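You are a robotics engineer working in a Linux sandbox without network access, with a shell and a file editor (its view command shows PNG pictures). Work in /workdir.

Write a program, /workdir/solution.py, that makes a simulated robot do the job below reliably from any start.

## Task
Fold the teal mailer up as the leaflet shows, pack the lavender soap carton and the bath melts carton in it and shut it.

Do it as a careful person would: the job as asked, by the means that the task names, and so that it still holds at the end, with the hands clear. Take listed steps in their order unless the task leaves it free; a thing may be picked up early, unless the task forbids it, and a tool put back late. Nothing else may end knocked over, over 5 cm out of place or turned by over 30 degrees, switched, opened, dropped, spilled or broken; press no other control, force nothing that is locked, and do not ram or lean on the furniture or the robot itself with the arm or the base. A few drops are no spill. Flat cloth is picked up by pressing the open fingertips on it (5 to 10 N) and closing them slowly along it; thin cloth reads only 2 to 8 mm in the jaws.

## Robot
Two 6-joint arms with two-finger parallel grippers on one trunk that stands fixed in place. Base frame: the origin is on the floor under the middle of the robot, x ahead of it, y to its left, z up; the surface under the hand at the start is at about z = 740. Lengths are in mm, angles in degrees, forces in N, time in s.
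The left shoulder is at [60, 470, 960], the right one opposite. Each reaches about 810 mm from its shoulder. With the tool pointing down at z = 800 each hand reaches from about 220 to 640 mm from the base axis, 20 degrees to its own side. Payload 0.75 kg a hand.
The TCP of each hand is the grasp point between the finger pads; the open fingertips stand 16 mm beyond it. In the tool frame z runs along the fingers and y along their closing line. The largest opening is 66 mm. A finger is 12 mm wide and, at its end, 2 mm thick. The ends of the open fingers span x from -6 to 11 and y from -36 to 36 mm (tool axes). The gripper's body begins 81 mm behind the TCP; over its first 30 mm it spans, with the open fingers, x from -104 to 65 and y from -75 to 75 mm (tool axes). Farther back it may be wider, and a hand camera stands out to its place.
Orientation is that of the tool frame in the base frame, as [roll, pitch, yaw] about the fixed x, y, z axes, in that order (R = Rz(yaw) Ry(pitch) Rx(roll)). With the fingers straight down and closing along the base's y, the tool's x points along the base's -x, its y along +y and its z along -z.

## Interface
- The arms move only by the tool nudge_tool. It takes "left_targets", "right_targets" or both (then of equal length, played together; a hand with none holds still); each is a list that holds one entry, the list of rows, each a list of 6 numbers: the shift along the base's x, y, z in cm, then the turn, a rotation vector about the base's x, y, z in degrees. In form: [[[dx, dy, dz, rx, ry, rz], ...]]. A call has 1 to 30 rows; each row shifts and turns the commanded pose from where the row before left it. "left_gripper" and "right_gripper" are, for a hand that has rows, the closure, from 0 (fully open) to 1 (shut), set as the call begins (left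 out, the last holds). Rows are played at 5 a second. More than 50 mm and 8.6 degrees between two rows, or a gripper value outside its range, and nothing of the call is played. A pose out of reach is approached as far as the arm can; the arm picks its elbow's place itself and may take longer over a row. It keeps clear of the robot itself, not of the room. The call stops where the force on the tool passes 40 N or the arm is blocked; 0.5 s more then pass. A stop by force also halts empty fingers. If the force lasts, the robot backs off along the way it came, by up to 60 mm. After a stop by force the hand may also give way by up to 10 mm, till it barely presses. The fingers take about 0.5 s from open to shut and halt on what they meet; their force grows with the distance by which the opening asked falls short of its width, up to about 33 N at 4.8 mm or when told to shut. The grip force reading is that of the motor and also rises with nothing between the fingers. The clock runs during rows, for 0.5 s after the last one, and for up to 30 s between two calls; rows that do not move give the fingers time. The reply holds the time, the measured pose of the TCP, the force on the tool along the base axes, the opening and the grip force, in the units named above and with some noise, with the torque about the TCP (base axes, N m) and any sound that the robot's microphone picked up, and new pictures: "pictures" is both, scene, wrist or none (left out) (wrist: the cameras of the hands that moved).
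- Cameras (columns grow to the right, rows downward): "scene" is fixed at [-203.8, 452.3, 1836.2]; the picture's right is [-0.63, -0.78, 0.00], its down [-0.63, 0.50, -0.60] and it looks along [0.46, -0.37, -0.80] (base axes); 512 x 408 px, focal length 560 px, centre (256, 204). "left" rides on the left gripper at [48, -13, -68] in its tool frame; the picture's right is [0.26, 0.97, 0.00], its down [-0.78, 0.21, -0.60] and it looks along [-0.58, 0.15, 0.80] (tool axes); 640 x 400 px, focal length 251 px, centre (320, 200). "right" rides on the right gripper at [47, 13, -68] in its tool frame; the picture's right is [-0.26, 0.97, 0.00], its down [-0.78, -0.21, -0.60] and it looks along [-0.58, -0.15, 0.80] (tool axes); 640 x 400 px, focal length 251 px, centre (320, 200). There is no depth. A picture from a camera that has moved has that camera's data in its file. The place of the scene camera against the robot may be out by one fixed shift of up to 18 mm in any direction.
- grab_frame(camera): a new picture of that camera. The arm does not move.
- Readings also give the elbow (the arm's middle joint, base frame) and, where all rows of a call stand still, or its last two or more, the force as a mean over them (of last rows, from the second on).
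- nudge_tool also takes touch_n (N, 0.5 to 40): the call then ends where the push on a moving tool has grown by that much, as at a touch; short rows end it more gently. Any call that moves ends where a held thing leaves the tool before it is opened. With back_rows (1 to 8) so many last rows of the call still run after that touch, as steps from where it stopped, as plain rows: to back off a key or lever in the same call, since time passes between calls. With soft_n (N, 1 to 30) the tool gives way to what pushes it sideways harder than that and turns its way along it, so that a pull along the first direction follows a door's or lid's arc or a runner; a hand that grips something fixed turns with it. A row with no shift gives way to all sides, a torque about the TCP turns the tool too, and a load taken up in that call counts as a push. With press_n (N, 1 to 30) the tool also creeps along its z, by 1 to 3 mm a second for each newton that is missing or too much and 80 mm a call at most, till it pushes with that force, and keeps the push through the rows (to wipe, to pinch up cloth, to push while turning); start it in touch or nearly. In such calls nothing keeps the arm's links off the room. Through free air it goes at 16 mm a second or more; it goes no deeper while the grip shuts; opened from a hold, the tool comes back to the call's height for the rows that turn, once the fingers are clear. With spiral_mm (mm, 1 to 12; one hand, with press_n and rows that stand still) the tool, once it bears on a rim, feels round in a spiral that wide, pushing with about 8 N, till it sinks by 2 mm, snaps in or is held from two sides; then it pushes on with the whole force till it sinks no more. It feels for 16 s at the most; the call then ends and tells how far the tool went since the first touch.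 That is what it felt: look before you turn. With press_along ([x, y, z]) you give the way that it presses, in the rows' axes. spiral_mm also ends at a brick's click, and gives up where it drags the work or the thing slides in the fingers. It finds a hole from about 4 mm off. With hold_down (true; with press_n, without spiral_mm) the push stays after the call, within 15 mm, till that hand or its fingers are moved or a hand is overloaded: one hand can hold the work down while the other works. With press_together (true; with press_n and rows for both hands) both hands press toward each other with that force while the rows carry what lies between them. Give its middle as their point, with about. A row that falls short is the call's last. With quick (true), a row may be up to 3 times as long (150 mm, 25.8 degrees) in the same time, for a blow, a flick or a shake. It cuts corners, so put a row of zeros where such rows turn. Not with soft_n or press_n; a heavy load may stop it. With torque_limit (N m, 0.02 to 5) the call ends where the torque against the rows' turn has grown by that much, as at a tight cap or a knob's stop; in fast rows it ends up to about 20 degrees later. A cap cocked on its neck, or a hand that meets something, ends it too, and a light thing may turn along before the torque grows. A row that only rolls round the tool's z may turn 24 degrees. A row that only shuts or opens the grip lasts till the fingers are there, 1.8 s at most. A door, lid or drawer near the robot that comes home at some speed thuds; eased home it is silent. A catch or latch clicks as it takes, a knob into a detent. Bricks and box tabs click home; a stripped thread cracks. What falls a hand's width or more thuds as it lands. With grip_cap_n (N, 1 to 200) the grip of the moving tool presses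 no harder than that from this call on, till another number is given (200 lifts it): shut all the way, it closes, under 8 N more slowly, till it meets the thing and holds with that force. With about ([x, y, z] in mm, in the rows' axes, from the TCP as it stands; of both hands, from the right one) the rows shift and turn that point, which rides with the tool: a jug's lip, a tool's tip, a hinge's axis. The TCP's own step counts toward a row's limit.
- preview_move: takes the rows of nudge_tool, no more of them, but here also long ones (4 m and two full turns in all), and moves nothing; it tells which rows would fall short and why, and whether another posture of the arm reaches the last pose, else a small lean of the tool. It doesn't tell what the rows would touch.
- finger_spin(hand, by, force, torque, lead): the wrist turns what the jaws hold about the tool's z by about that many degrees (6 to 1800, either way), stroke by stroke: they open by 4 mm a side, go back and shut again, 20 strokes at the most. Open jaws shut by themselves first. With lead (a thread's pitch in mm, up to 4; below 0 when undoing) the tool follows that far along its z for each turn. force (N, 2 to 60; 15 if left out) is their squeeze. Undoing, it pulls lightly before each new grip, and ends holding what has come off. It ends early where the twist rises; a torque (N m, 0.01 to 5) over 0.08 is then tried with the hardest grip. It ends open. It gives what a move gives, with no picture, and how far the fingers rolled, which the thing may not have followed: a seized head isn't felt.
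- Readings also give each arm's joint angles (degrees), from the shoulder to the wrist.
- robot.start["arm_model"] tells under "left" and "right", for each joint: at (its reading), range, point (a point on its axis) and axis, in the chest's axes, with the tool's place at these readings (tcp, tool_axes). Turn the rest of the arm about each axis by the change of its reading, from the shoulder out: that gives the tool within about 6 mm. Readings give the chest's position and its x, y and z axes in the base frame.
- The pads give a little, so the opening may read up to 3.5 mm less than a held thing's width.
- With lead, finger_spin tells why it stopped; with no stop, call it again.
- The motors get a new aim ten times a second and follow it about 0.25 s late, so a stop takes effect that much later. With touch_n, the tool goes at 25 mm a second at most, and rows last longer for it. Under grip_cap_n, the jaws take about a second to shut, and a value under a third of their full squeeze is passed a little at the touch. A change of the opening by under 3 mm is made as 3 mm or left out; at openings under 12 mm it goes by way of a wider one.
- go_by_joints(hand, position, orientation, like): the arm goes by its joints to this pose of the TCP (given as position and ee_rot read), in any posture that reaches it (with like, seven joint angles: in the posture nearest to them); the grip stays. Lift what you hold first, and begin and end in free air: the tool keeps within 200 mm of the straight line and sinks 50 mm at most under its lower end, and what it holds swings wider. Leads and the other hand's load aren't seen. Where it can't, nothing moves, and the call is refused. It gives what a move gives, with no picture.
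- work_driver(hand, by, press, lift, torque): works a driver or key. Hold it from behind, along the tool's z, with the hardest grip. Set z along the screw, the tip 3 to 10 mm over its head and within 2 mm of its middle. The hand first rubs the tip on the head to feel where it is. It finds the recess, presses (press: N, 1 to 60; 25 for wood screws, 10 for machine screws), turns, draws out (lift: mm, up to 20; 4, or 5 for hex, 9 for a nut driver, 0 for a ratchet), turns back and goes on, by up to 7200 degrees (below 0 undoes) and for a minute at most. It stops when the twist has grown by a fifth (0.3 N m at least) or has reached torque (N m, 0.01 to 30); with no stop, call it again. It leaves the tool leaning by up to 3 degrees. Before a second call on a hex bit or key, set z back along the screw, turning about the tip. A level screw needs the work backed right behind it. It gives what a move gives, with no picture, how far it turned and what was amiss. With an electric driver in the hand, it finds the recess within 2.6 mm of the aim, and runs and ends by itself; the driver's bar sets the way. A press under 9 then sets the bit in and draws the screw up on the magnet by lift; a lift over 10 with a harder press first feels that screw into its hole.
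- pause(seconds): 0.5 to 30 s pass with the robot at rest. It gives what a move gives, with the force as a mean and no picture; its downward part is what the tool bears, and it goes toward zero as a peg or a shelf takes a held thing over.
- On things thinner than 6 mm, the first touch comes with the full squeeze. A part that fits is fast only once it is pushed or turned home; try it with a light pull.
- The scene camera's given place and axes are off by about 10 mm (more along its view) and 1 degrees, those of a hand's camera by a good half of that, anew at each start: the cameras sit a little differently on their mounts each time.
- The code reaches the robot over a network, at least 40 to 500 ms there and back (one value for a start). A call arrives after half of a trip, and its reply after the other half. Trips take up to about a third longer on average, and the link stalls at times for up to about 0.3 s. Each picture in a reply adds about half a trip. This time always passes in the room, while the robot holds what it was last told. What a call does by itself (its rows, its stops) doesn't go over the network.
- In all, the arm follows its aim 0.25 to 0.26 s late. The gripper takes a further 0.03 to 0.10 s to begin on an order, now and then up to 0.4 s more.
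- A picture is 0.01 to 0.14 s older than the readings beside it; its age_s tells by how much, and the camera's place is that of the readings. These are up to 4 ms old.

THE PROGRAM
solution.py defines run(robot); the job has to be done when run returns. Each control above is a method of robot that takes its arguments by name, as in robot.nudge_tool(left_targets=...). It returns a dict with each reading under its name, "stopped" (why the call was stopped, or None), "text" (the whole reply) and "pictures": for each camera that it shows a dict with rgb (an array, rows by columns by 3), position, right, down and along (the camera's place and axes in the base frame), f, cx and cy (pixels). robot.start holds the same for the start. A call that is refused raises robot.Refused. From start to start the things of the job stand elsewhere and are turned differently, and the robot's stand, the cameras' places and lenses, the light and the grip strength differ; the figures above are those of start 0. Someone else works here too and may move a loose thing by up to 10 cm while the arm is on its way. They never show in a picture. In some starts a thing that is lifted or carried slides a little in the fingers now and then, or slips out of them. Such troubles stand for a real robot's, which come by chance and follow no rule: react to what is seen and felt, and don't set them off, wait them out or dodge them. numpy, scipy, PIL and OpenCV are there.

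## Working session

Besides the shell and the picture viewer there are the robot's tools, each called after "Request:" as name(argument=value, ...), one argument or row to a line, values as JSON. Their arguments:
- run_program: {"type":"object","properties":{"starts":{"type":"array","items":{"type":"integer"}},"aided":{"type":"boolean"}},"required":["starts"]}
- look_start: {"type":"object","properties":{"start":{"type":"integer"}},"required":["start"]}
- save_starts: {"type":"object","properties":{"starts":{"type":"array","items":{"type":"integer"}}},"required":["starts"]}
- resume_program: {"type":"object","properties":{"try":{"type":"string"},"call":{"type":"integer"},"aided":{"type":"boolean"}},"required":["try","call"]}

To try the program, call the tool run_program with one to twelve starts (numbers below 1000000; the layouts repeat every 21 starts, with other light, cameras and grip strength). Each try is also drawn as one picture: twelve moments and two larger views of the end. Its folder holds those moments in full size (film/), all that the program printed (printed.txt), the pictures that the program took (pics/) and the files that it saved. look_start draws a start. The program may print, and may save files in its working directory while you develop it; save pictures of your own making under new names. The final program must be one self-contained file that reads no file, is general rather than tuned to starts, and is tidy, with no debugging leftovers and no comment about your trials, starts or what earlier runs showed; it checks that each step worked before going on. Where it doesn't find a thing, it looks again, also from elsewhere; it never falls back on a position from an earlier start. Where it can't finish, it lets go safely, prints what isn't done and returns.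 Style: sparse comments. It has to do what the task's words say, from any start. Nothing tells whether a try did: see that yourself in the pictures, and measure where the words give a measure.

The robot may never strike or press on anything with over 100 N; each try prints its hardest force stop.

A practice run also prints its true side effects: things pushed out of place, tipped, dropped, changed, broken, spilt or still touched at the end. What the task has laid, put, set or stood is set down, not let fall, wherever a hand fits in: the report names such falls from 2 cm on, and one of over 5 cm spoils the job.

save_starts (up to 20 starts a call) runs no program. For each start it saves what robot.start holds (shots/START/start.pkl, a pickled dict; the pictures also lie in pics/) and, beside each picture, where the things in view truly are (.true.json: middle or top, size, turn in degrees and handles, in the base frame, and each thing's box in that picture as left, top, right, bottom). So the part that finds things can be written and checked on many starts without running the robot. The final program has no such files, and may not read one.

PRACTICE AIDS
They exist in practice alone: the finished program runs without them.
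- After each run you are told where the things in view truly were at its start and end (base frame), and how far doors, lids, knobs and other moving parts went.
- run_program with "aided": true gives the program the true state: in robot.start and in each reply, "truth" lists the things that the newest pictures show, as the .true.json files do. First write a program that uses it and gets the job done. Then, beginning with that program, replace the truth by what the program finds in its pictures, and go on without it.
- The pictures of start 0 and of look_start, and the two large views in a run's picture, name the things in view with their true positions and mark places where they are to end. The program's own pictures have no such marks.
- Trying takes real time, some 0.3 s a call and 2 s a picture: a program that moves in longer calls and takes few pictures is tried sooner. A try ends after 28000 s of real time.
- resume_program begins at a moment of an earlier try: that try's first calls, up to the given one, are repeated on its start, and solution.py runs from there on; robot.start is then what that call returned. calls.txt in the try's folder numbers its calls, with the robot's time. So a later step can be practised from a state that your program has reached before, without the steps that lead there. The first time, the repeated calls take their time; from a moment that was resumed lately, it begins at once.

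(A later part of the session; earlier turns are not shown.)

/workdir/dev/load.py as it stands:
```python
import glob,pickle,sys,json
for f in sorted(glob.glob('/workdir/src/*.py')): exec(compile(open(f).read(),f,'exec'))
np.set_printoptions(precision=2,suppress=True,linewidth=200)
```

```bash
cd /workdir && sed -n 280,550p src/f_job.py
```

```text
        self.go(hand, eased + [Way(away, R, point=point)], step=6)
        self.go(hand, Way(away + 10 * out + 50 * Z, point=point), step=25)

    def hook(self, hand, edge, out, R, depth, width=0, point=TIP):
        """Bring a fingertip down before a raised edge; gives the waypoint under that edge."""
        self.travel(hand, Way(edge + 16 * out + 30 * Z, R, point=point), width, [Way(edge + 10 * out + 3.5 * Z, point=point)])
        self.body.settle(hand)
        show(self.body, 'low', hand)
        return Way(edge - depth * out + 3.5 * Z, point=point)

    def bend(self, hand, panel, u, v, folds, R, force=0.0, gap=1.0):
        """Waypoint with the shut tips against the outside of a panel that is folded so far."""
        p, inward = self.spot(hand, u, v, -gap, panel, folds), self.spot(hand, u, v, 1 - gap, panel, folds)
        steep = max(0.0, (p - inward)[2] - 0.3) * 4 * (panel in ('front', 'lid'))
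        return Way(np.maximum(p, (0, -999, TABLE + 8)), R, force * unit(inward - p - steep * Z))

    def crease(self, hand, way, seconds):
        """Push on till the tips have come to the waypoint, and give the crease time to set."""
        arm, force = self.arms[hand], np.linalg.norm(way.push)
        inward = way.push / force
        for _ in range(5):
            short = (way.p - arm.pose()[0]) @ inward
            log('      short', round(short, 1), round(force, 1))
            if short < 1.5:
                break
            force += min(0.3 * short, 1.5)
            self.go(hand, Way(push=force * inward))
        self.wait(seconds)
        show(self.body, f'crease {force:.1f} short {(way.p - arm.pose()[0]) @ inward:.1f}', hand)

    def raise_back(self, hand):
        self.hold(other(hand), 10, -30, 42, 0, 90)
        for angle, force in PRIES:
            box, side = self.box, -SIDE[hand] * self.box.U
            if self.spot(hand, 77, 255, 0, 'tuck')[2] > TABLE + 11:
                break
            if angle is None:
                raise Failed('the lid does not come off the table')
            out = cos(20) * box.V + sin(20) * side
            self.pry(hand, self.spot(hand, 102, 215.6), out, box.at(0, 56.3), box.U, side - sin(20) * out, angle, force)
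            self.locate({'back': 6})

        R = self.tool(hand, 59, 0, -90)
        point = finger(R, -Z, 66)
        ways = [self.hook(hand, self.spot(hand, 77, 255) + self.floor, side, R, 15, 66, point)]
        for angle in (20, 40, 65, 90, 65, 42):
            R = aim_tool(self.tool(hand, 68, angle / 6, 0)[:, 2], rot(box.U, 0.75 * angle) @ -box.V)
            ways.append(Way(self.spot(hand, 58, 250, -3, 'lid', {'back': angle, 'lid': 7}), R, point=point))
        self.go(hand, ways[:5], step=16)
        self.wait(2)
        show(self.body, '90', hand)
        self.go(hand, ways[5:] + [Way(ways[-1].p + 45 * side + 15 * Z, point=point)], step=22)
        show(self.body, 'rel', hand)
        self.slide(other(hand), 60 * X)
        self.withdraw(other(hand))

    def crease_back(self, hand):
        def way(angle, u, v, gap, tilt, bearing=0, force=1.5):
            return self.bend(hand, 'lid', u, v, {'back': angle, 'lid': max(v - 120, 0) / 16}, self.tool(hand, tilt, bearing, bearing - 90), force, gap)
        self.hold(other(hand), 150, 10, 43, 8, 90)
        rest = self.box.folds['back']
        self.go(hand, [way(rest - 8, 125, 250, 10, 70, 0, 0), way(rest - 8, 60, 250, 10, 70, 0, 0)], 0, step=22)
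        ways = [way(60, 55, 250, 8, 70), way(78, 55, 245, 6, 68, 15), way(93, 50, 195, 2, 60, 45), way(104, 40, 140, 2, 52, 52, 2),
                way(116, 30, 108, 2, 44, 45, 4), way(135, 25, 105, 2, 33, 35, 5.5), way(153, 25, 104, 2, 22, 30, 11)]
        self.go(hand, ways, step=16)
        self.crease(hand, ways[-1], 6)
        self.go(hand, [Way(w.p, w.R) for w in ways[-2:2:-1]] + [way(74, 50, 150, 3, 56, 55, 0), way(66, 190, 165, 3, 45, 30, 0)], step=22)
        self.withdraw(other(hand))

    def start_front(self, hand):
        """Bend the front crease by holding the front wall down and tipping all the rest up by the tuck flap."""
        self.hold(other(hand), 20, -84, 14, 8, 90)
        box, side = self.box, -SIDE[hand] * self.box.U
        up = box.frame('tuck')[1][:, 1]
        p, R = self.spot(hand, 56, 252, CARD / 2, 'tuck'), aim_tool(-cos(SF) * side - sin(SF) * up, -up)
        pivot = box.at(0, -56.3, CARD / 2)

        def way(angle):
            turn = rot(box.U, angle)
            return Way(pivot + turn @ (p - pivot), turn @ R)
        self.travel(hand, Way(p - 55 * R[:, 2], R), 66, [way(0)])
        self.go(hand, Way(), 0)
        self.wait(0.5)
        show(self.body, f'pinched {self.arms[hand].width}', hand)
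        self.go(hand, [way(a) for a in (12, 25, 38, 51)], step=18)
        self.wait(4)
        show(self.body, 'tipped', hand)
        snap(self.body, 'tipped', 'scene', az=250)
        snap(self.body, 'tipped', az=160)
        self.go(hand, [way(38), way(25)], step=18)
        show(self.body, 'eased', hand)
        self.withdraw(other(hand), 70, 60)
        self.go(hand, [way(14), way(0)], step=18)
        show(self.body, 'down', hand)
        self.go(hand, Way(), 66)
        self.go(hand, Way(p - 70 * R[:, 2]), step=20)

    def raise_front(self, hand):
        self.hold(other(hand), 27, -4, 27, -18, 90, 20, lean=5)
        R = self.tool(hand, 42, -90, 0)
        point = finger(R, -Z, 66)
        ways = [self.hook(hand, self.spot(hand, 62, -116, 3), -self.box.V, R, 14, 66, point)]
        ways[0].push = 1.5 * self.box.V
        for angle, v, gap, force in ((35, -105, 7, 3), (55, -101, 3, 3.5), (75, -100, 1, 4.5), (98, -100, 1, 5)):
            ways.append(self.bend(hand, 'front', 62, v, {'front': angle}, R, force, gap))
            ways[-1].point = point
        for w in ways:
            self.go(hand, w, step=9)
            show(self.body, 'carry', hand)
        self.wait(2)
        self.go(hand, [Way(w.p, point=point) for w in ways[-2:1:-1]] + [Way(self.spot(hand, 70, -112, 30), point=point),
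                                                                        Way(self.spot(hand, 90, -118, 90), point=point)], step=18)
        self.lean(other(hand), -5)
        self.withdraw(other(hand), 70)

    def crease_front(self, hand):
        def way(angle, tilt, force=0.0, gap=4.0):
            return self.bend(hand, 'front', -28, -100, {'front': angle}, self.tool(hand, tilt, -90, -90), force, gap)
        self.hold(other(hand), 72, 20, 48, 0, 90)
        first = way(self.box.folds['front'], 36, 0, 22)
        self.travel(hand, Way(first.p + 55 * Z, first.R), 0, [first])
        ways = [way(70, 36, 3, 8), way(88, 36, 4), way(105, 36, 5), way(122, 37, 6), way(138, 38, 6.5), way(157, 38, 11)]
        for w in ways:
            self.go(hand, w, step=9)
            show(self.body, 'carry', hand)
        self.crease(hand, ways[-1], 6)
        self.go(hand, [Way(w.p, w.R) for w in ways[-2::-1]] + [Way(self.spot(hand, -20, -85, 95)), Way(self.spot(hand, 130, -85, 110))], step=16)
        self.withdraw(other(hand), 90)

    def right_wall(self, hand, wall):
        """Nudge the front or back wall upright again."""
        if wall == 'back':
            R = self.tool(hand, 60, 12, -80)
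            ways = [self.bend(hand, 'wing', u, 185, {wall: angle, 'lid': 3, 'wing': 5}, R, force, 4) for u, angle, force in ((175, 66, 0), (112, 66, 0), (112, 100, 1))]
        else:
            R = self.tool(hand, 56, -22, -36)
            ways = [self.bend(hand, wall, u, -100, {wall: angle}, R, force, 4) for u, angle, force in ((150, 62, 0), (78, 62, 0), (78, 102, 2))]
        self.travel(hand, ways[0], 0, ways[1:2])
        self.go(hand, [ways[2], ways[2]], step=14)
        show(self.body, 'nudge', hand)
        self.go(hand, [ways[1], ways[0]], step=18)
        self.folds[wall] = 90
        self.box = self.box.folded({wall: 90})

    def hold_floor(self, hand, lean=0):
        self.hold(hand, 44, -8, 18, -30, 90, lean=lean)

    def lean(self, hand, degrees):
        """Rock the holding hand toward the lid, whose wings then stand back from the ears."""
        arm = self.arms[hand]
        self.go(hand, Way(R=rot(self.box.U, -degrees) @ arm.pose(arm.aim)[1], push=arm.push))

    def fold_ear(self, hand, wall):
        s, ear = (1 if wall == 'back' else -1), wall + ' ear'
        first, last = (10, -20) if s > 0 else (-10, 5)

        def way(angle, force=0.0, gap=2.0, u=131):
            bearing = first + (last - first) * np.clip(angle / 110, 0, 1)
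            R = self.tool(hand, 50 - angle / 35, bearing, 90 if s > 0 else bearing + min(angle, 0) / 2.5)
            return self.bend(hand, ear, u, 86 if s > 0 else -73 - min(max(angle - 50, 0) / 4, 12), {ear: angle}, R, force, gap)
        rest = min(self.box.folds[f'{hand} {ear}'], 0)
        self.travel(hand, way(rest, 0, 16, 175), 0, [way(rest, 0, 16)])
        ways = [way(rest, 0, 6), way(5, 1, 5), way(30, 1.5, 5), way(60, 1.5), way(90, 2), way(115, 2), way(138, 2)]
        self.go(hand, ways)
        self.crease(hand, ways[-1], 6)
        self.go(hand, [way(115), way(90), way(65), Way(self.spot(hand, 175, 15 * s, 75))], step=18)

    def fold_ears(self, hand):
        self.hold_floor(other(hand), 24)
        for wall in ('back', 'front'):
            if self.fold(hand, wall + ' ear') < 60:
                self.fold_ear(hand, wall)
        self.lean(other(hand), -24)
        self.withdraw(other(hand), 80, 130)

    def wall_tool(self, hand, tilt, lean=None):
        lean = np.interp(tilt, (11, 18, 25, 32), (28, 26, 19, 14)) if lean is None else lean
        return rot(self.box.U, lean) @ self.tool(hand, tilt, 0, -90)

    def raise_side(self, hand):
        for angle, force in PRIES:
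            side = -SIDE[hand] * self.box.U
            if self.spot(hand, 225, 0, 0, 'inner')[2] > TABLE + 11:
                break
            if angle is None:
                raise Failed('the side flap does not come off the table')
            self.pry(hand, self.spot(hand, 225, -8), side, self.spot(hand, 156, 0), np.cross(side, Z), self.box.V, angle + 11, force + 0.5)
            self.locate({f'{hand} top': 4, f'{hand} inner': 16})
        R = self.wall_tool(hand, 60, 0)
        point = finger(R, -Z, 66)
        ways = [self.hook(hand, self.spot(hand, 223, -10) + self.floor, side, R, 38, 66, point)]
        for angle in (8, 25, 45, 65, 86):
            p = self.spot(hand, 178, -10, -1, 'inner', {'outer': angle, 'top': 20, 'inner': 3})
            ways.append(Way(p + self.floor, self.wall_tool(hand, 62 - angle / 4, angle / 5), point=point))
        for w in ways:
            self.go(hand, w, step=14)
            show(self.body, 'up', hand)
        self.wait(1)
        self.go(hand, [ways[-2], ways[-3], Way(ways[-3].p + 12 * side - 10 * Z, point=point),
                       Way(ways[-3].p + 75 * side + 50 * Z, point=point), Way(ways[-3].p + 115 * side + 25 * Z, point=point)], step=25)
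        show(self.body, 'let go', hand)

    def roll_wall(self, hand):
        """Roll the side wall over the ears with one finger while the other keeps it upright, then pinch its foot."""
        side = -SIDE[hand] * self.box.U
        rest, bent = self.fold(hand, 'outer'), self.fold(hand, 'top') + self.fold(hand, 'inner')

        def tool(tilt, twist=0):
            return rot(self.box.U, 7) @ self.tool(hand, tilt, 0, 90 + twist)

        def way(outer, turn, u, width, tilt, force=0.0, gap=0.5):
            top = np.clip(turn - min(max(bent, 22), 40), 4, 92)
            w = self.bend(hand, 'inner', u, -10, {'outer': outer, 'top': top, 'inner': turn - top}, tool(tilt, TW * (90 - outer) / 45), force, gap)
            w.point = finger(w.R, -side, width)
            return w

        def behind(outer, width, tilt, force=0.0, gap=0.5):
            w = self.bend(hand, 'outer', 156, -10, {'outer': outer}, tool(tilt, TW2 * (tilt - 20) / 10), force, gap)
            w.point = finger(w.R, side, width) - 10 * Z
            return w
        if bent < 65:
            start = way(rest, bent, 173, 44, 18)
            start.p += 6 * Z + side * (max((self.spot(hand, 225, 0, 0, 'inner') - start.p) @ side, 0) + 26)
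            self.travel(hand, Way(start.p + 30 * Z + 10 * side, start.R, point=start.point), 44, [start])
            ways = [way(max(rest, 72), bent, 173, 44, 20, 1, 2), way(90, bent, 173, 44, 21, 2, 1), way(90, bent + 22, 173, 44, 21, 7, 1),
                    way(90, 72, 173, 44, 21, 9, 1), way(90, 88, 174, 44, 21, 10, 1)]
            steps = (108, 175, 29, 20, 10), (122, 178, 27, 17, 8)
        else:
            start = behind(rest, 58, 30, 0, 7)
            self.travel(hand, Way(start.p + 50 * Z + 10 * side, start.R, point=start.point), 58)
            ways = [start, behind((rest + 90) / 2, 58, 26, 2), behind(90, 58, 20, 2)]
            steps = (108, 177, 29, 20, 6), (122, 178, 27, 17, 8)
        for w in ways:
            self.go(hand, w, step=12)
            show(self.body, 'over', hand)
        for turn, u, width, tilt, force in steps + ((134, 190, 31, 12, 4), (143, 204, 37, 9, 3), (150, 214, 37, 6, 2)):
            self.go(hand, way(90, turn, u, width, tilt, force), width, step=8)
            show(self.body, f'roll {turn} w{self.arms[hand].width}', hand)
        for width, z, tilt in ((28, 14, 2), (18, 16, 0)):
            self.go(hand, Way(self.spot(hand, 94.6 - width / 2, -10, z), tool(tilt)), width)
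            show(self.body, f'shut w{self.arms[hand].width}', hand)
        clicks = self.body.clicks
        for squeeze in (8, 12, 16):
            self.go(hand, Way(self.spot(hand, 89.5, -10, 22), tool(-1)), 16)
            self.go(hand, Way(), 0, squeeze=squeeze)
            self.wait(0.7)
            show(self.body, f'pinched w{self.arms[hand].width}', hand)
            for z in (16, 8):
                self.go(hand, Way(self.spot(hand, 89.5, -10, z), push=-1.3 * squeeze * Z), squeeze=squeeze, step=4)
                show(self.body, f'drawn w{self.arms[hand].width}', hand)
            self.go(hand, Way(push=-4 * Z))
            self.go(hand, Way(push=-4 * Z), 12)
            show(self.body, f'loose w{self.arms[hand].width}', hand)
            if self.body.clicks > clicks + 1:
                break
        self.go(hand, Way(), 26)
        self.go(hand, [Way(self.spot(hand, 90, -10, 50)), Way(self.spot(hand, 90, -10, 90))], step=16)
        self.go(hand, Way(self.spot(hand, 89, -10, 88), tool(8)), 0)
        self.plant(hand, self.spot(hand, 89, -10, 67), 19)
        show(self.body, f'seated {self.body.clicks}', hand)
        self.withdraw(hand, 60, 110)

    def fold_side(self, hand):
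        self.hold_floor(other(hand))
        loose = self.fold(other(hand), 'outer') < 80
        for wall in ('front', 'back') * loose:
            self.right_wall(hand, wall)
        for _ in range(2):
            if self.fold(hand, 'outer') < 28:
                self.raise_side(hand)
                self.locate({f'{hand} outer': 43})
```

```bash
cd /workdir && cat src/d_see.py
```

```text
# ---------------------------------------------------------------- seeing

def outline_samples(step=5.0):
    """Points along every panel's outline: panel number, place and outward normal."""
    rows = []
    for k, (_, _, _, outline) in enumerate(PANELS.values()):
        sense = np.sign(cv2.contourArea(outline.astype('f4'), True))
        for a, b in zip(outline, np.roll(outline, -1, 0)):
            n = int(np.linalg.norm(b - a) / step)
            rows += [(k, *(a + (b - a) * (i + 0.5) / n), *(sense * unit(b - a)[::-1] * (1, -1))) for i in range(n)]
    rows = np.array(rows)
    return rows[:, 0].astype(int), rows[:, 1:3], rows[:, 3:]


def panel_chart():
    """Picture of the flat blank, four pixels to the mm, that holds each panel's number."""
    chart = np.full((2401, 2401), -1, np.int32)
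    for k, (_, _, _, outline) in enumerate(PANELS.values()):
        cv2.fillPoly(chart, [np.round(outline * 4 + 1200).astype(np.int32)], k)
    return chart.astype(np.int8)


def carried(crease, panel):
    return panel is not None and (panel == crease or carried(crease, PANELS[panel][0]))


EDGE_PANEL, EDGE_POINT, EDGE_NORMAL = outline_samples()
CHART = panel_chart()
CARRIED = np.array([[carried(c, n) for c in CREASES] for n in NAMES])
ARM_DOUBT = np.r_[[2.0] * 6, [3.0] * 3, [5.0] * 3, [0.6] * 3]
SCENE_DOUBT = vec(12, 12, 12, 1, 1, 1)


def camera_pose(picture):
    axes = np.column_stack([picture[k] for k in ('right', 'down', 'along')])
    return np.array(picture['position'], float), Rotation.from_matrix(axes).as_matrix()


class View:
    """One picture, sorted into teal, plainly not teal, and too dark to tell."""

    def __init__(self, picture, arm, scene):
        self.arm, self.scene, self.given = arm, scene, camera_pose(picture)
        self.f, self.centre = picture['f'], vec(picture['cx'] - 0.5, picture['cy'] - 0.5)
        self.rgb = cv2.GaussianBlur(picture['rgb'].astype('f4'), (0, 0), 0.7)
        r, g, b = np.moveaxis(self.rgb, 2, 0)
        self.chroma = (g + b) / 2 - r
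        ratio = (np.minimum(g, b + 8) - r) / (g + 12)
        light, warmth = r / np.percentile(r, 97), (r + g - 2 * b) / (r + g + 10)
        table = (light > 0.38) & (warmth > np.percentile(warmth[light > 0.6], 70) - 0.1)
        self.kind = (ratio > 0.3).astype('f4') - ((ratio < 0.12) & (table | (light > 0.75)))
        self.coarse = self.kind[::2, ::2].copy()
        self.pressed, self.doubt = False, vec(0.1, 0.1, 0.1, 0.01, 0.01, 0.01)
        if arm:
            self.q, self.pressed = arm.q, arm.push.any()
            self.doubt = vec(0.5, 0.5, 0.5, 0.12, 0.12, 0.12) * (1 + np.linalg.norm(arm.push) / 5)
        self.steady()

    def steady(self):
        self.wobble = np.zeros(6)
        self.place()

    def place(self):
        """Work out the camera's true pose, and how it moves with each figure of the calibration."""
        if self.arm:
            arm = self.arm
            p, R, points, axes, _ = chain(arm.hand, self.q + arm.offset)
            eye = p + R @ (arm.camera[0] + arm.mount[:3])
            self.rates = np.zeros((6, 15))
            self.rates[:, :6] = np.vstack([np.radians(cross(axes, eye - points).T), axes.T])
            self.rates[:3, 6:9], self.rates[:3, 9:12], self.rates[3:, 12:] = np.eye(3), R, R
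            eye, axes = eye + arm.shift, R @ exp_rot(np.radians(arm.mount[3:])) @ arm.camera[1]
        else:
            eye, axes = self.given[0] + self.scene[:3], exp_rot(np.radians(self.scene[3:])) @ self.given[1]
            self.rates = np.eye(6)
        self.eye, self.axes = eye + self.wobble[:3], exp_rot(np.radians(self.wobble[3:])) @ axes

    def project(self, points):
        d = (points - self.eye) @ self.axes
        return d[..., :2] / np.maximum(d[..., 2:], 1) * self.f + self.centre, d[..., 2]

    def rays(self, pixels):
        return np.c_[(pixels - self.centre) / self.f, np.ones(len(pixels))] @ self.axes.T

    def sample(self, image, pixels):
        return map_coordinates(image, [pixels[..., 1], pixels[..., 0]], order=1)

    def faces(self, box):
        """Origin and axes of each panel's face toward the camera."""
        p, R = box.all_frames()
        return p + R[:, :, 2] * CARD * (np.sum((self.eye - p) * R[:, :, 2], 1, keepdims=True) > CARD / 2), R

    def covered(self, box, rays):
        """Which rays meet which panel."""
        p, R = self.faces(box)
        eye, d = np.einsum('kji,kj->ki', R, self.eye - p)[:, :, None], R.transpose(0, 2, 1) @ rays.T
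        depth = -eye[:, 2] / (d[:, 2] + 1e-12)
        u, v = (np.clip((eye[:, i] + depth * d[:, i]) * 4 + 1200.5, 0, 2400).astype(int) for i in (0, 1))
        return (CHART[v, u] == np.arange(len(p))[:, None]) & (depth > 0)

    def overlap(self, corners):
        """Pixels of teal within the mailer's picture, less those that are plainly not teal."""
        mask = np.zeros(self.coarse.shape, 'u1')
        pixels = np.clip(self.project(corners)[0] * 4, -3e4, 3e4).astype('i4')
        for outline in np.split(pixels, np.flatnonzero(np.diff(CORNER_PANEL)) + 1):
            cv2.fillPoly(mask, [outline], 1, shift=3)
        return 4 * self.coarse[mask > 0].sum()

    def misfit(self, box, cartons=()):
        """The share of the mailer's picture, less these cartons, that is plainly not teal."""
        kind = self.kind.copy()
        for carton in cartons:
            outline = carton.outline(self, (carton.x, carton.y, box.yaw), 1.5)
            cv2.fillConvexPoly(kind, cv2.convexHull(np.clip(outline, -3e4, 3e4).astype('i4')), 0)
        kind = kind[4::8, 4::8]
        v, u = np.nonzero(kind)
        kind = kind[v, u][self.covered(box, self.rays(np.c_[u, v] * 8 + 4)).any(0)]
        return np.sum(kind < 0) / (len(kind) + 20)

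    def edges(self, box, reach):
        """Match the mailer's silhouette with steps from teal to table, at most reach mm away.

        Gives each matched point's panel, place, gap in pixels, search range, and pixels per mm of its shift."""
        p, R = (a[EDGE_PANEL] for a in self.faces(box))
        P, N = p + np.einsum('nij,nj->ni', R[:, :, :2], EDGE_POINT), np.einsum('nij,nj->ni', R[:, :, :2], EDGE_NORMAL)
        x, depth = self.project(P)
        n = (self.project(P + cross(R[:, :, 2], N))[0] - x)[:, ::-1] * (1, -1)
        n *= (np.sign(np.sum(n * (self.project(P + N)[0] - x), 1)) / (np.linalg.norm(n, axis=1) + 1e-9))[:, None]
        i = np.flatnonzero((depth > 25) & np.all((x > 2) & (x < np.array(self.kind.shape[::-1]) - 3), 1))
        i = i[~np.any([self.covered(box, self.rays(x[i] + d * n[i])).any(0) for d in (0.7, 2, 4)], 0)]
        limit = np.clip(reach * self.f / depth[i], 1.5, 50)
        s = np.arange(-np.ceil(limit.max(initial=2)) - 4, np.ceil(limit.max(initial=2)) + 4.1, 0.5)
        line = x[i, None] + n[i, None] * s[:, None]
        chroma, kind, k = self.sample(self.chroma, line), self.sample(self.kind, line), np.arange(8, len(s) - 8)
        fall = chroma[:, k - 1] - chroma[:, k + 1]
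        outside = np.minimum(kind[:, k + 5], kind[:, k + 8])
        peak = (fall >= chroma[:, k - 2] - chroma[:, k]) & (fall >= chroma[:, k] - chroma[:, k + 2])
        fit = peak * (kind[:, k - 5] > 0.5) * (outside < -0.5) * (np.abs(s[k]) <= limit[:, None]) * fall / (1 + 4 * (s[k] / limit[:, None]) ** 2)
        found = np.flatnonzero(fit.max(1, initial=0) > 1)
        i, j = i[found], k[fit[found].argmax(1)]
        a, b, c = (chroma[found, j + d - 1] - chroma[found, j + d + 1] for d in (-1, 0, 1))
        gap = s[j] + 0.25 * (c - a) / (2 * b - a - c + 1e-6)
        rate = np.c_[n[i] * self.f, -np.sum(n[i] * (x[i] - self.centre), 1)] @ self.axes.T / depth[i, None]
        return EDGE_PANEL[i], P[i], gap, limit[found], rate


def box_rates(box, panels, points, rate):
    """How these points' pictures move with the mailer's place and each of its creases."""
    columns = [rate[:, 0], rate[:, 1], np.radians(cross(points - box.at(0, 0), rate)[:, 2])]
    for k, crease in enumerate(CREASES):
        (p, R), (_, at, axis, _) = box.frame(crease), PANELS[crease]
        columns.append(np.radians(cross(points - p - R @ at, rate) @ (R @ axis)) * CARRIED[panels, k])
    return np.column_stack(columns)


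class Sight:
    """Fits the mailer, and while it lies flat also the arms' and cameras' errors, to pictures."""

    def __init__(self, arms):
        self.errors = np.zeros(36)
        self.forget()
        self.slots = {'left': np.arange(15), 'right': np.arange(15, 30), None: np.arange(30, 36)}
        for hand, start in zip(HANDS, (0, 15)):
            arms[hand].offset, arms[hand].shift, arms[hand].mount = np.split(self.errors[start:start + 15], (6, 9))

    def forget(self, views=()):
        self.errors[:] = 0
        for view in views:
            view.steady()
        self.certainty = np.diag(np.r_[ARM_DOUBT, ARM_DOUBT, SCENE_DOUBT] ** -2)

    def view(self, picture, arm=None):
        return View(picture, arm, self.errors[30:])

    def fit(self, expected, doubt, views, reaches, learn=False):
        """The mailer whose edges fit the pictures best."""
        box, known, size = expected, self.errors.copy(), 55 + 6 * len(views)
        prior = np.diag(np.concatenate([doubt, np.ones(36)] + [view.doubt for view in views]) ** -2)
        prior[19:55, 19:55] = self.certainty
        for reach in reaches:
            H = prior.copy()
            g = prior @ np.concatenate([expected.state() - box.state(), known - self.errors] + [-view.wobble for view in views])
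            for k, view in enumerate(views):
                panels, points, gap, limit, rate = view.edges(box, reach)
                J = np.zeros((len(gap), size))
                J[:, :19] = box_rates(box, panels, points, rate)
                J[:, 55 + 6 * k:61 + 6 * k] = moved = -np.c_[rate, np.radians(cross(points - view.eye, rate))]
                J[:, 19 + self.slots[view.arm and view.arm.hand]] = moved @ view.rates
                scale = np.maximum(limit / 3, 0.8)
                weight = 0.3 / (scale ** 2 + gap ** 2)
                H += J.T @ (J * weight[:, None])
                g += J.T @ (weight * gap)
                view.gap = gap
            spread = np.linalg.inv(H)
            step = spread @ g
            box = Mailer.of(box.state() + step[:19])
            self.errors += step[19:55]
            for view, change in zip(views, step[55:].reshape(-1, 6)):
                view.wobble += change
                view.place()
        if learn:
            self.certainty = np.linalg.inv(spread[19:55, 19:55])
        else:
            self.errors[:] = known
        return box

    def track(self, last, folds, views):
        """The mailer after a step that should have given these folds; it may have failed, or moved the mailer."""
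        free = [view for view in views if not view.pressed]
        around, found = np.arange(-120, 121, 10), []

        def doubt(box):
            return np.r_[15, 15, 5, [0.3 if 'top' in n or (n.endswith(('outer', 'inner')) and not box.folds[n]) else
                                     10 if n in folds or n == 'back' else 2.5 for n in CREASES]]
        for cost, start in enumerate([last.folded(folds), last][:1 + bool(folds)]):
            jumped = search(free, start, last.x + around, last.y + around, last.yaw + around[::2] / 3)[0]
            for box in (start, jumped)[:1 + (np.abs(jumped.state() - start.state()).max() > 10)]:
                for view in views:
                    view.steady()
                placed = self.fit(box, doubt(box), free, reaches=(20, 12, 8, 5))
                meant, surprise = scan(free, Mailer(placed.x, placed.y, placed.yaw, start.folds), folds)
                fitted = self.fit(meant, doubt(meant), views, reaches=(8, 5, 3, 2, 2))
                found.append((overlap(free, fitted) - surprise - 150 * cost - 300 * (box is jumped), meant, fitted))
        _, meant, fitted = max(found, key=lambda f: f[0])
        return fitted, {n: a if abs(a - meant.folds[n]) > 5 else meant.folds[n] for n, a in fitted.folds.items()}


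def overlap(views, box):
    corners = box.corners()
    return sum(view.overlap(corners) for view in views) - 200 * max(TABLE - 2 - corners[:, 2].min(), 0)


def scan(views, box, moved):
    """Try each crease through its range, and keep another angle where the pictures clearly ask for it."""
    surprise = 0
    for crease in [n for n in CREASES if n in moved] + CREASES:
        angles = box.folds[crease] + np.arange(-140, 141, 5)
        angles = angles[(angles > (-50 if 'ear' in crease or 'wing' in crease else -8)) & (angles < 140) | (angles == box.folds[crease])]
        off = np.abs(angles - box.folds[crease])
        costs = np.minimum(10 * off, 100 if crease in moved else 250) + off * (1 + 9 * ('top' in crease))
        best = np.argmax([overlap(views, box.folded({crease: a})) for a in angles] - costs)
        box, surprise = box.folded({crease: angles[best]}), surprise + costs[best]
    return box, surprise


def search(views, box, xs, ys, yaws):
    """The places, of all those given, where the most of a mailer folded like this one falls on teal; the best first."""
    p, R = (a[EDGE_PANEL[::5]] for a in Mailer(0, 0, 0, box.folds).all_frames())
    points = p + np.einsum('nij,nj->ni', R[:, :, :2], (EDGE_POINT - 12 * EDGE_NORMAL)[::5])
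    places, scores = np.array([(x, y, 0) for x in xs for y in ys]), []
    kinds = [np.pad(view.kind, 1) for view in views]
    for yaw in yaws:
        votes = []
        for view, kind in zip(views, kinds):
            x = view.project(places[:, None] + points @ rot(Z, yaw).T)[0] + 1.5
            x = np.clip(x, 0, np.array(kind.shape[::-1]) - 1).astype(int)
            votes.append(kind[x[..., 1], x[..., 0]])
        scores.append(np.mean(np.sum(votes, 0) / (np.abs(votes).sum(0) + 0.1), 1))
    best = np.max(scores, 1)
    peaks = np.flatnonzero((best >= np.roll(best, 1)) & (best >= np.roll(best, -1)))
    return [Mailer(*places[scores[k].argmax(), :2], yaws[k], box.folds) for k in peaks[np.argsort(-best[peaks])]]


class Carton:
    """A carton, told by its colour: size across, along and up, and its place once it has been seen."""

    def __init__(self, name, size, tint):
        self.name, self.size, self.tint = name, vec(*size), tint
        self.x = self.y = self.yaw = None
        self.inside = False

    def outline(self, view, pose, scale=1.0):
        corners = np.array([(x, y, z) for x in (-0.5, 0.5) for y in (-0.5, 0.5) for z in (0, 1)]) * self.size * scale
        return view.project(corners @ rot(Z, pose[2]).T + (pose[0], pose[1], TABLE))[0]

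    def blobs(self, view):
        """Pixels of each patch of this colour, the largest first."""
        tint = self.tint(*np.moveaxis(view.rgb, 2, 0))
        sure = cv2.morphologyEx((tint > 0.65).astype('u1'), cv2.MORPH_OPEN, np.ones((3, 3)))
        labels = cv2.connectedComponents(cv2.dilate(sure, np.ones((5, 5))) | (tint > 0.38))[1]
        patches = [np.argwhere((labels == k) & (tint > 0.38))[:, ::-1] for k in np.unique(labels[sure > 0])]
        return sorted((p for p in patches if len(p) > 60), key=len, reverse=True)

    def sightings(self, view):
        """Poses on the table whose outline fits a patch, each with its misfit in mm."""
        ways = np.array([(cos(a), sin(a)) for a in range(0, 360, 10)])
        for pixels in self.blobs(view)[:3]:
            ray = view.rays(pixels.mean(0, keepdims=True))[0]
            depth = (TABLE + self.size[2] - view.eye[2]) / ray[2]
            x, y, _ = view.eye + depth * ray
            if depth < 0 or not (150 < x < 700 and abs(y) < 600):
                continue
            seen = (pixels @ ways.T).max(0) + 0.5

            def gaps(pose):
                return ((self.outline(view, pose) @ ways.T).max(0) - seen) * depth / view.f
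            best = min((least_squares(gaps, (x, y, yaw), loss='soft_l1') for yaw in (0, 45, 90, 135)), key=lambda f: f.cost)
            yield np.abs(best.fun).mean(), best.x

    def find(self, views, within):
        found = sorted((s for view in views for s in self.sightings(view) if s[0] < within), key=lambda s: s[0])
        if found:
            self.x, self.y, self.yaw = found[0][1]
        return bool(found)

    def lies_in(self, box, views):
        """Is its colour seen low inside the box? If so, that is its place."""
        points = []
        for view in views:
            for rays in map(view.rays, self.blobs(view)):
                points += list(view.eye + rays * (TABLE + CARD + self.size[2] - view.eye[2]) / rays[:, 2:])
        points = np.array([p for p in points if np.all(np.abs((p - box.at(0, 0)) @ box.R) < (88, 60, 99))])
        self.inside = len(points) > 250
        if self.inside:
            self.x, self.y, _ = points.mean(0)
        return self.inside


def lavender(r, g, b):
    return (np.minimum(r + b, 2 * r + 0.3 * g) / 2 - g) / (g + 12) * (b > 0.9 * g) * 2.9 + 0.1


def yellow(r, g, b):
    return ((g - b) / (g + 6) - 0.14) * (g > 0.66 * r) * (r > g) * 2.4
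```

```bash
cd /workdir && cat dev/plan.py dev/dbg.py dev/dry.py dev/sum.sh; ls dev
```

```text
# plan.py [last=TEXT] TRY:CALL[:FIRST[:CK[:FOLDS]]] ...   builds solution.py for fresh starts and for these resumes
import sys,glob,pickle,base64,ast
src=''.join(open(f).read() for f in sorted(glob.glob('/workdir/src/*.py'))+['/workdir/dev/dbg.py']); plans={}; last=''
for a in sys.argv[1:]:
    if a.startswith('last='): last=a[5:]; continue
    if a.startswith('extra='): src+=open(a[6:]).read(); continue
    t,call,first,ck,folds=(a.split(':',4)+['']*3)[:5]
    time=[float(l.split()[1]) for l in open(f'/workdir/runs/{t}/calls.txt') if l.split()[0]==call][0]
    d=open(f'/workdir/runs/{ck or t+"/"+call}.ck','rb').read()
    plans[time]=dict(STATE=base64.b64encode(d),FIRST=first or '>'+pickle.loads(d)['v']['task'],AT=int(call) if ck else None,FOLDS=eval(folds or '{}'))
    print(t,call,time,plans[time]['FIRST'])
src+=f'\nLAST={last!r}\nPLANS={plans!r}\n'; ast.parse(src); open('/workdir/solution.py','w').write(src)


import pickle, traceback
np.set_printoptions(precision=1,suppress=True,linewidth=200)
LOG=[]
def log(*a):
    open('log.txt','a').write(' '.join(str(x) for x in a)+'\n')
_take=Body.take
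KNOWN=('time','stops so far','left_','right_','chest','left joints','right joints')
def take(self,reply):
    _take(self,reply)
    self.n=getattr(self,'n',-1)+1
    self.T={x['name'].replace('teal mailer ',''):x for x in reply.get('truth',[])}
    extra=[l for l in reply['text'].split('\n') if not l.startswith(KNOWN)]
    if extra and "grown" not in reply["text"]: log('   !',self.n,' / '.join(extra)[:260])
    return reply
Body.take=take
_move=Body.move
def move(self,*a,**k):
    _move(self,*a,**k)
    LOG.append({h:dict(q=r.q,aim=r.aim,told=r.told,push=r.push,slack=r.slack,bias=r.bias,F=r.force,T=self.reply[h+'_torque'],moved=h in k) for h,r in self.arms.items()})
Body.move=move
def short(n): return ''.join(w[0] for w in n.split()).upper()
def show(b,tag,*hands):
    ALL=not hands
    m=b.T.get('teal mailer',{})
    s=' '.join(f"{h[0]}:e{ints(b.arms[h].pose()[0]-b.arms[h].pose(b.arms[h].aim)[0])} F{ints(b.arms[h].force)}" for h in hands)
    log(f"#{b.n} {b.reply['time']:.0f}s {tag} {s} |",ints(m.get('centre',[])[:2]),m.get('yaw'),m.get('tilt') or '',' '.join(f"{short(n)}={x["now"]:.0f}" for n,x in sorted(b.T.items()) if 'now' in x and abs(x['now'])>1.5 and (ALL or abs(x['now']-b.__dict__.setdefault('shown',{}).get(n,0))>1.5)),b.robot.contacts() if type(b.robot).__name__=='Mock' else '')
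    b.__dict__.setdefault('shown',{}).update({n:x['now'] for n,x in b.T.items() if 'now' in x and abs(x['now']-b.__dict__.get('shown',{}).get(n,0))>1.5})
def tool(hand,tilt,az,roll):
    """fingers lean by tilt toward the azimuth az (deg, mirrored for left); roll 0: camera side faces back to the shoulder"""
    s=SIDE[hand]
    return rot(Z,-s*az)@rot(Y,-tilt)@rot(Z,s*roll)@np.diag([-1.,1,-1])
def run(robot):
    try: main(robot)
    except SystemExit: pass
    except Exception as e:
        log('EXC',repr(e),*[f'{f.name}:{f.lineno}' for f in traceback.extract_tb(e.__traceback__)][1:])
        if type(robot).__name__=='Mock': robot.draw('fail',az=270); robot.draw('fail',az=180)
    pickle.dump(LOG,open('moves.pkl','wb'))
CAL15={'left':([-0.3,-0.1,0.1,1.4,-1.2,-0.2],[-2.8,1.5,-0.7]),'right':([0.9,-0.1,0,-2.9,-0.7,2.1],[-2.9,2.7,-0.3])}
def peek(b,*cams):
    for c in cams: r=b.robot.grab_frame(camera=c); b.n+=1; b.T.update({x['name'].replace('teal mailer ',''):x for x in r.get('truth',[])})
def truth_frame(b):
    m=b.T['teal mailer']; c=vec(m['centre'][0],m['centre'][1],TABLE); R=rot(Z,m['yaw'])
    return (lambda u,v,w=0:c+R@vec(u,v,w)),R
import base64
def checkpoint(b,name,**v):
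    x=b.job.box; v['box']=x.x,x.y,x.yaw,x.folds
    pickle.dump(dict(t=b.reply['time'],n=b.n,arms={h:a.__dict__ for h,a in b.arms.items()},v=v),open(name+'.ck','wb')); log('CHECKPOINT',name,b.n,b.reply['time'])
def restore(robot):
    d=pickle.loads(base64.b64decode(STATE)); b=Body(robot); b.n=d['n']
    for h in HANDS: b.arms[h].__dict__.update(d['arms'][h])
    return b,d['v']
def touch(b,h,p,point=TIP,f=4):
    a=b.arms[h]
    b.move(**{h:Way(p+12*Z,point=point)},step=8); b.settle(h,within=1)
    b.move(**{h:Way(p+5*Z,point=point)},step=3)
    f0=a.force[2]; z=a.pose(point=point)[0][2]; out=[]
    for k in np.arange(3.5,-12,-1.5):
        b.move(**{h:Way(p+k*Z,point=point)})
        z1=a.pose(point=point)[0][2]; out.append(f'{k:.0f}:{z1-p[2]:.1f}/{a.force[2]-f0:.0f}')
        if a.force[2]-f0>f and z-z1<.75: break
        z=z1
    log('touch',h,*out,a.pose(point=point)[0]-p)
    return a.pose(point=point)[0]
NAMES_={'front':'front wall','back':'back wall','lid':'lid','tuck':'tuck flap'}
for h in HANDS: NAMES_.update({f'{h} outer':f'{h} outer wall',f'{h} top':f'{h} wall top',f'{h} inner':f'{h} inner wall',f'{h} front ear':f'{h} front ear',f'{h} back ear':f'{h} back ear',f'{h} wing':f'{h} lid wing'})
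def truth_box(b):
    m=b.T['teal mailer']
    return Mailer(m['centre'][0],m['centre'][1],m['yaw'],{k:b.T[n]['now'] for k,n in NAMES_.items() if n in b.T})

def ints(v): return ','.join(str(int(round(x))) for x in v)
def snap(b,tag='',*cams,**k):
    if type(b.robot).__name__=='Mock': b.robot.draw(tag,**k)
    else: peek(b,*cams)
def begin(robot):
    b=Body(robot)
    for h in HANDS:
        a=b.arms[h]; a.offset,a.shift=map(np.array,CAL15[h])
        b.sync(h,a.solve(vec(340,250*SIDE[h],900),tool(h,10,60,0),vec(40,10,100,0,60,0))[0])
    peek(b,'scene'); return b
def wait(b,t): b.take(b.robot.pause(seconds=t))
SHOTS=[]; COUNT={'left':0,'right':0,'scene':0}
def view(self,camera):
    r=self.robot.grab_frame(camera=camera); b=self.body; b.n+=1; COUNT[camera]+=1
    b.T.update({x['name'].replace('teal mailer ',''):x for x in r.get('truth',[])})
    v=self.sight.view(r['pictures'][camera],self.arms.get(camera))
    v.rec=dict(cam=camera,k=COUNT[camera],pic={k:x for k,x in r['pictures'][camera].items() if k!='rgb'},sum=int(r['pictures'][camera]['rgb'].sum()),q=v.arm and v.arm.q,push=v.arm and v.arm.push)
    return v
Job.view=view
def peek(b,*cams):
    for c in cams: b.job.view(c)
def snap(*a,**k): pass
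def job(robot):
    for t,g in globals().get('PLANS',{}).items():
        if abs(robot.start['time']-t)<0.2: globals().update(g)
    if 'STATE' in globals():
        for h in HANDS: robot.start.setdefault('pictures',{}).setdefault(h,dict(position=[0,0,0],right=X,down=Y,along=Z))
    j=Job(robot); b=j.body; b.job=j
    if 'STATE' in globals():
        d=pickle.loads(base64.b64decode(STATE)); b.n=d['n']
        for h in HANDS: b.arms[h].__dict__.update({k:x for k,x in d['arms'][h].items() if k not in('offset','shift','mount')})
        j.sight.errors[:]=d['v']['errors']; j.sight.certainty=d['v']['certainty']; j.box=Mailer(*d['v']['box']); j.gauge=d['v']['gauge']; j.folds=dict(d['v'].get('folds') or j.box.folds)
        j.cartons={h:Carton(n,sz,lavender if 'lav' in n else yellow) for h,(n,sz,*_) in d['v']['cartons'].items()}
        for h,c in j.cartons.items(): c.x,c.y,c.yaw,c.inside=d['v']['cartons'][h][2:]
        j.goods=tuple(j.cartons.values())
        b.ckn=b.n
        if globals().get('AT'):
            b.n=AT; b.take(robot.start); b.n=AT; j.folds.update(FOLDS); j.box=j.box.folded(FOLDS)
            for a in b.arms.values(): a.adrift,a.aim,a.push=True,a.q,np.zeros(3)
            j.let_go(); j.locate()
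    return j,b
def checkpoint(b,name):
    if b.n==getattr(b,'ckn',None) or (name in globals().get('SKIP',())): return
    b.ckn=b.n; task=name; name=str(b.n)
    j=b.job; x=j.box; v=dict(task=task,folds=j.folds,box=(x.x,x.y,x.yaw,x.folds),errors=j.sight.errors,certainty=j.sight.certainty,gauge=getattr(j,'gauge',None),cartons={h:(c.name,c.size,c.x,c.y,c.yaw,c.inside) for h,c in j.cartons.items()})
    pickle.dump(dict(t=b.reply['time'],n=b.n,arms={h:a.__dict__ for h,a in b.arms.items()},v=v),open(name+'.ck','wb')); log('CK',name)
    if globals().get('LAST') and LAST in task: raise SystemExit
def set_gauge(j):
    t=truth_box(j.body); j.gauge=(t.at(0,0),j.box.at(0,0),wrap(j.box.yaw-t.yaw)); log('gauge',j.box.state()[:3]-t.state()[:3],j.sight.errors)
def gauged(j):
    t=truth_box(j.body); a,b,d=j.gauge; p=b+rot(Z,d)@(t.at(0,0)-a)
    return Mailer(p[0],p[1],t.yaw+d,{**j.box.folds,**{k:t.folds[k] for k,n in NAMES_.items() if n in j.body.T}})
def record(self,box,folds,views):
    aided='teal mailer' in self.body.T
    if aided and getattr(self,'gauge',None) is None: set_gauge(self)
    t=gauged(self) if aided else box
    seen=[k for k,n in NAMES_.items() if n in self.body.T]
    SHOTS.append(dict(views=[v.rec for v in views],truth=t.state(),seen=seen,errors=self.sight.errors.copy(),certainty=self.sight.certainty,camera={h:a.camera for h,a in self.arms.items()},last=self.box.folded(self.folds).state(),fit=box.state(),tag=self.task,n=self.body.n,folds=folds))
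    pickle.dump(SHOTS,open('shots.pkl','wb'))
    d=box.state()-t.state()
    log('   loc',len(SHOTS)-1,d[:3] if aided else ints(box.state()[:3]),round(overlap([v for v in views if not v.pressed],box)/1000),'mis',ints(100*v.misfit(box,[c for c in self.goods if c.inside]) for v in views if not v.pressed),' '.join(f'{short(n)}={box.folds[n]:.0f}'+(f'({t.folds[n]:.0f})' if n in seen else '') for n in CREASES if n in folds or abs(box.folds[n]-self.folds.get(n,0))>5 or (n in seen and abs(box.folds[n]-t.folds[n])>9)))

def cheat(j,floor,folds):
    if type(j.robot).__name__=='Mock': j.robot.set_folds(folds)
    return floor

CARTONS={'left':'lavender soap carton','right':'bath melts carton'}
def truth_carton(b,h):
    c=b.T[CARTONS[h]]; return c['centre'][0],c['centre'][1],c['yaw'],(52,76,19) if h=='left' else (46,70,18)

_achieve=Job.achieve
def achieve(self,task,*a,**k):
    if globals().get('FIRST') and not getattr(self,'begun',False):
        if FIRST.startswith('>'):
            self.begun=FIRST[1:] in task; return
        if FIRST not in task: return
        self.begun=True
    _achieve(self,task,*a,**k)
Job.achieve=achieve
def main(robot):
    j,b=job(robot); j.do(); log('ALL DONE')
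# kinematic dry run of each manoeuvre over scattered poses: python3 dev/dry.py N [regex]
exec(open('/workdir/dev/load.py').read())
import traceback,collections
for a in sys.argv[3:]: exec(a)
rng=np.random.default_rng(1); NOTES=[]
def log(*a):
    if 'tight' in a[0]: NOTES.append(f'tight {a[1]} {a[2]}/{a[3]}')
def show(*a,**k): pass
snap=checkpoint=show
QS=[]
_plan=Body.plan
def plan(self,paths,step,turn):
    r=_plan(self,paths,step,turn)
    for h in r: QS.extend(q for q,_ in r[h])
    return r
Body.plan=plan
def play(self,poses,hands,order):
    for h in hands:
        if h+'_gripper' in order: self.arms[h].width=66*(1-order[h+'_gripper'])
Body.play=play
_move=Body.move
def move(self,*a,**k):
    _move(self,*a,**k)
    for x in self.arms.values(): x.q=x.aim
Body.move=move
def sync(self,h,q): a=self.arms[h]; a.q=a.aim=q; a.adrift=False; a.push=np.zeros(3)
Body.sync=sync
def locate(self,folds={}):
    self.look(LOOKS[0]); self.box=self.box.folded(folds)
Job.locate=locate; Job.view=Job.confirm=Job.wait=lambda *a:None; Job.holds=lambda *a:True; Carton.find=lambda *a:True
def make(goal,folds,dp,dy):
    j=Job.__new__(Job); b=j.body=Body.__new__(Body); j.arms=b.arms={h:Arm(h) for h in HANDS}; b.clicks=0; j.floor=np.zeros(3); j.folds={}
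    for h,a in j.arms.items():
        a.offset=rng.normal(size=6)*(0.7,0.4,0.4,1.8,1.5,1.8); a.shift=rng.normal(size=3)*2; a.width=66; a.force=vec(0,0,9); a.told=None; b.sync(h,LOOKS[0])
    r=rng.uniform(-1,1,3); F={}
    for n,v in folds.items():
        v=rng.uniform(*v) if isinstance(v,tuple) else v
        for m in CREASES:
            if m==n or m.endswith(' '+n): F[m]=v
    j.box=Mailer(goal.x+dp*r[0],goal.y+dp*r[1],goal.yaw+dy*r[2],F)
    j.goods=Carton('l',(52,76,19),None),Carton('b',(46,70,18),None); j.cartons=dict(zip(HANDS,j.goods))
    for h,c in j.cartons.items(): c.x,c.y,c.yaw=350+rng.normal()*5,SIDE[h]*rng.choice([410,410,430,470]),90+40*SIDE[h]+rng.normal()*3
    return j
W={'front':(78,92),'back':(68,88)}; E={**W,'front ear':82,'back ear':82}
R={**E,'front':90,'back':89,'right outer':90,'right top':88,'right inner':92}; B={**R,'outer':90,'top':88,'inner':92}
CASES=[('raise_back','right',NEAR,{},12,6),('start_front','right',Mailer(375,-25,-116),{'back':(35,44)},14,7),('crease_back','right',Mailer(370,-20,-118),{'back':(35,44),'front':20},16,7),
 ('shift',FAR,Mailer(368,-15,-119),{'back':(66,88),'front':20},16,7),('raise_front','right',FAR,{'back':(66,85),'front':20},14,7),('crease_front','right',FAR,{'back':(66,85),'front':(45,55)},14,7),
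 ('shift',WORK,FAR,{'back':(66,85),'front':90},14,7),('fold_ears','left',WORK,{**W,'front ear':(-33,0),'back ear':(-15,0)},10,5),('fold_ears','right',WORK,{**W,'front ear':(-33,0),'back ear':(-15,0)},10,5),
 ('fold_side','right',WORK,E,12,6),('fold_side','left',WORK,R,14,7),('fold_side','right',WORK,{**E,'right outer':(40,55),'right top':40,'right inner':75},12,6),('fold_side','left',WORK,{**R,'left outer':(40,55),'left top':40,'left inner':75},14,7),
 ('pack','left',WORK,B,15,7),('pack','right',WORK,B,15,7),('fold_flaps','right',WORK,B,15,7),('fold_flaps','left',WORK,{**B,'tuck':72,'right wing':97},15,7),('shut','left',WORK,{**B,'tuck':72,'wing':97},15,7)]
for k,(name,arg,goal,folds,dp,dy) in enumerate(CASES):
    if len(sys.argv)>2 and not re.search(sys.argv[2],name): continue
    bad=collections.Counter(); QS.clear(); ex={}
    for i in range(int(sys.argv[1])):
        j=make(goal,folds,dp,dy); NOTES.clear(); st=j.box.state()[:3].round()
        try: getattr(j,name)(arg)
        except Failed as e:
            key=' '.join(f'{f.name}:{f.lineno}' for f in traceback.extract_tb(e.__traceback__) if 'f_job' in f.filename and f.name not in('go',)); bad[key]+=1; ex[key]=f'{st} {str(e)[-62:]}'
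        for n in set(NOTES): bad[n.split('/')[0][:11]]+=1; ex[n.split('/')[0][:11]]=n
    Q=np.array(QS); print(k,name,arg if isinstance(arg,str) else '','j6',round(np.abs(Q[:,5]).max()),'j5',round(Q[:,4].min()),'j2',round(Q[:,1].max()))
    for key,n in bad.items(): print('     ',n,key,ex[key])
cd /workdir; n=$1; shift; for d in runs/${n}_*; do echo "--- $d"; grep -E "${1:-==|TROUBLE|EXC|tight|ALL DONE|   !}" $d/log.txt | cut -c1-${2:-200} | tail -${3:-100}; done
b.sh
dbg.py
dry.py
e10.py
e11.py
e12.py
e13.py
e14.py
e15.py
e16.py
e17.py
e18.py
e19.py
e2.py
e20.py
e21.py
e22.py
e23.py
e24.py
e25.py
e26.py
e27.py
e28.py
e29.py
e3.py
e30.py
e31.py
e32.py
e33.py
e34.py
e35.py
e36.py
e37.py
e38.py
e39.py
e4.py
e40.py
e41.py
e42.py
e5.py
e6.py
e7.py
e8.py
e9.py
flatfit.py
kin.py
last.sh
lib0.py
load.py
mk.sh
mk2.sh
mock.py
mont.py
mv.py
plan.py
shots.py
sum.sh
t_cal.py
t_cm.py
t_find.py
t_ik.py
t_kind.py
t_look.py
t_sel.py
t_tip.py
t_track.py
v_shot.py
```

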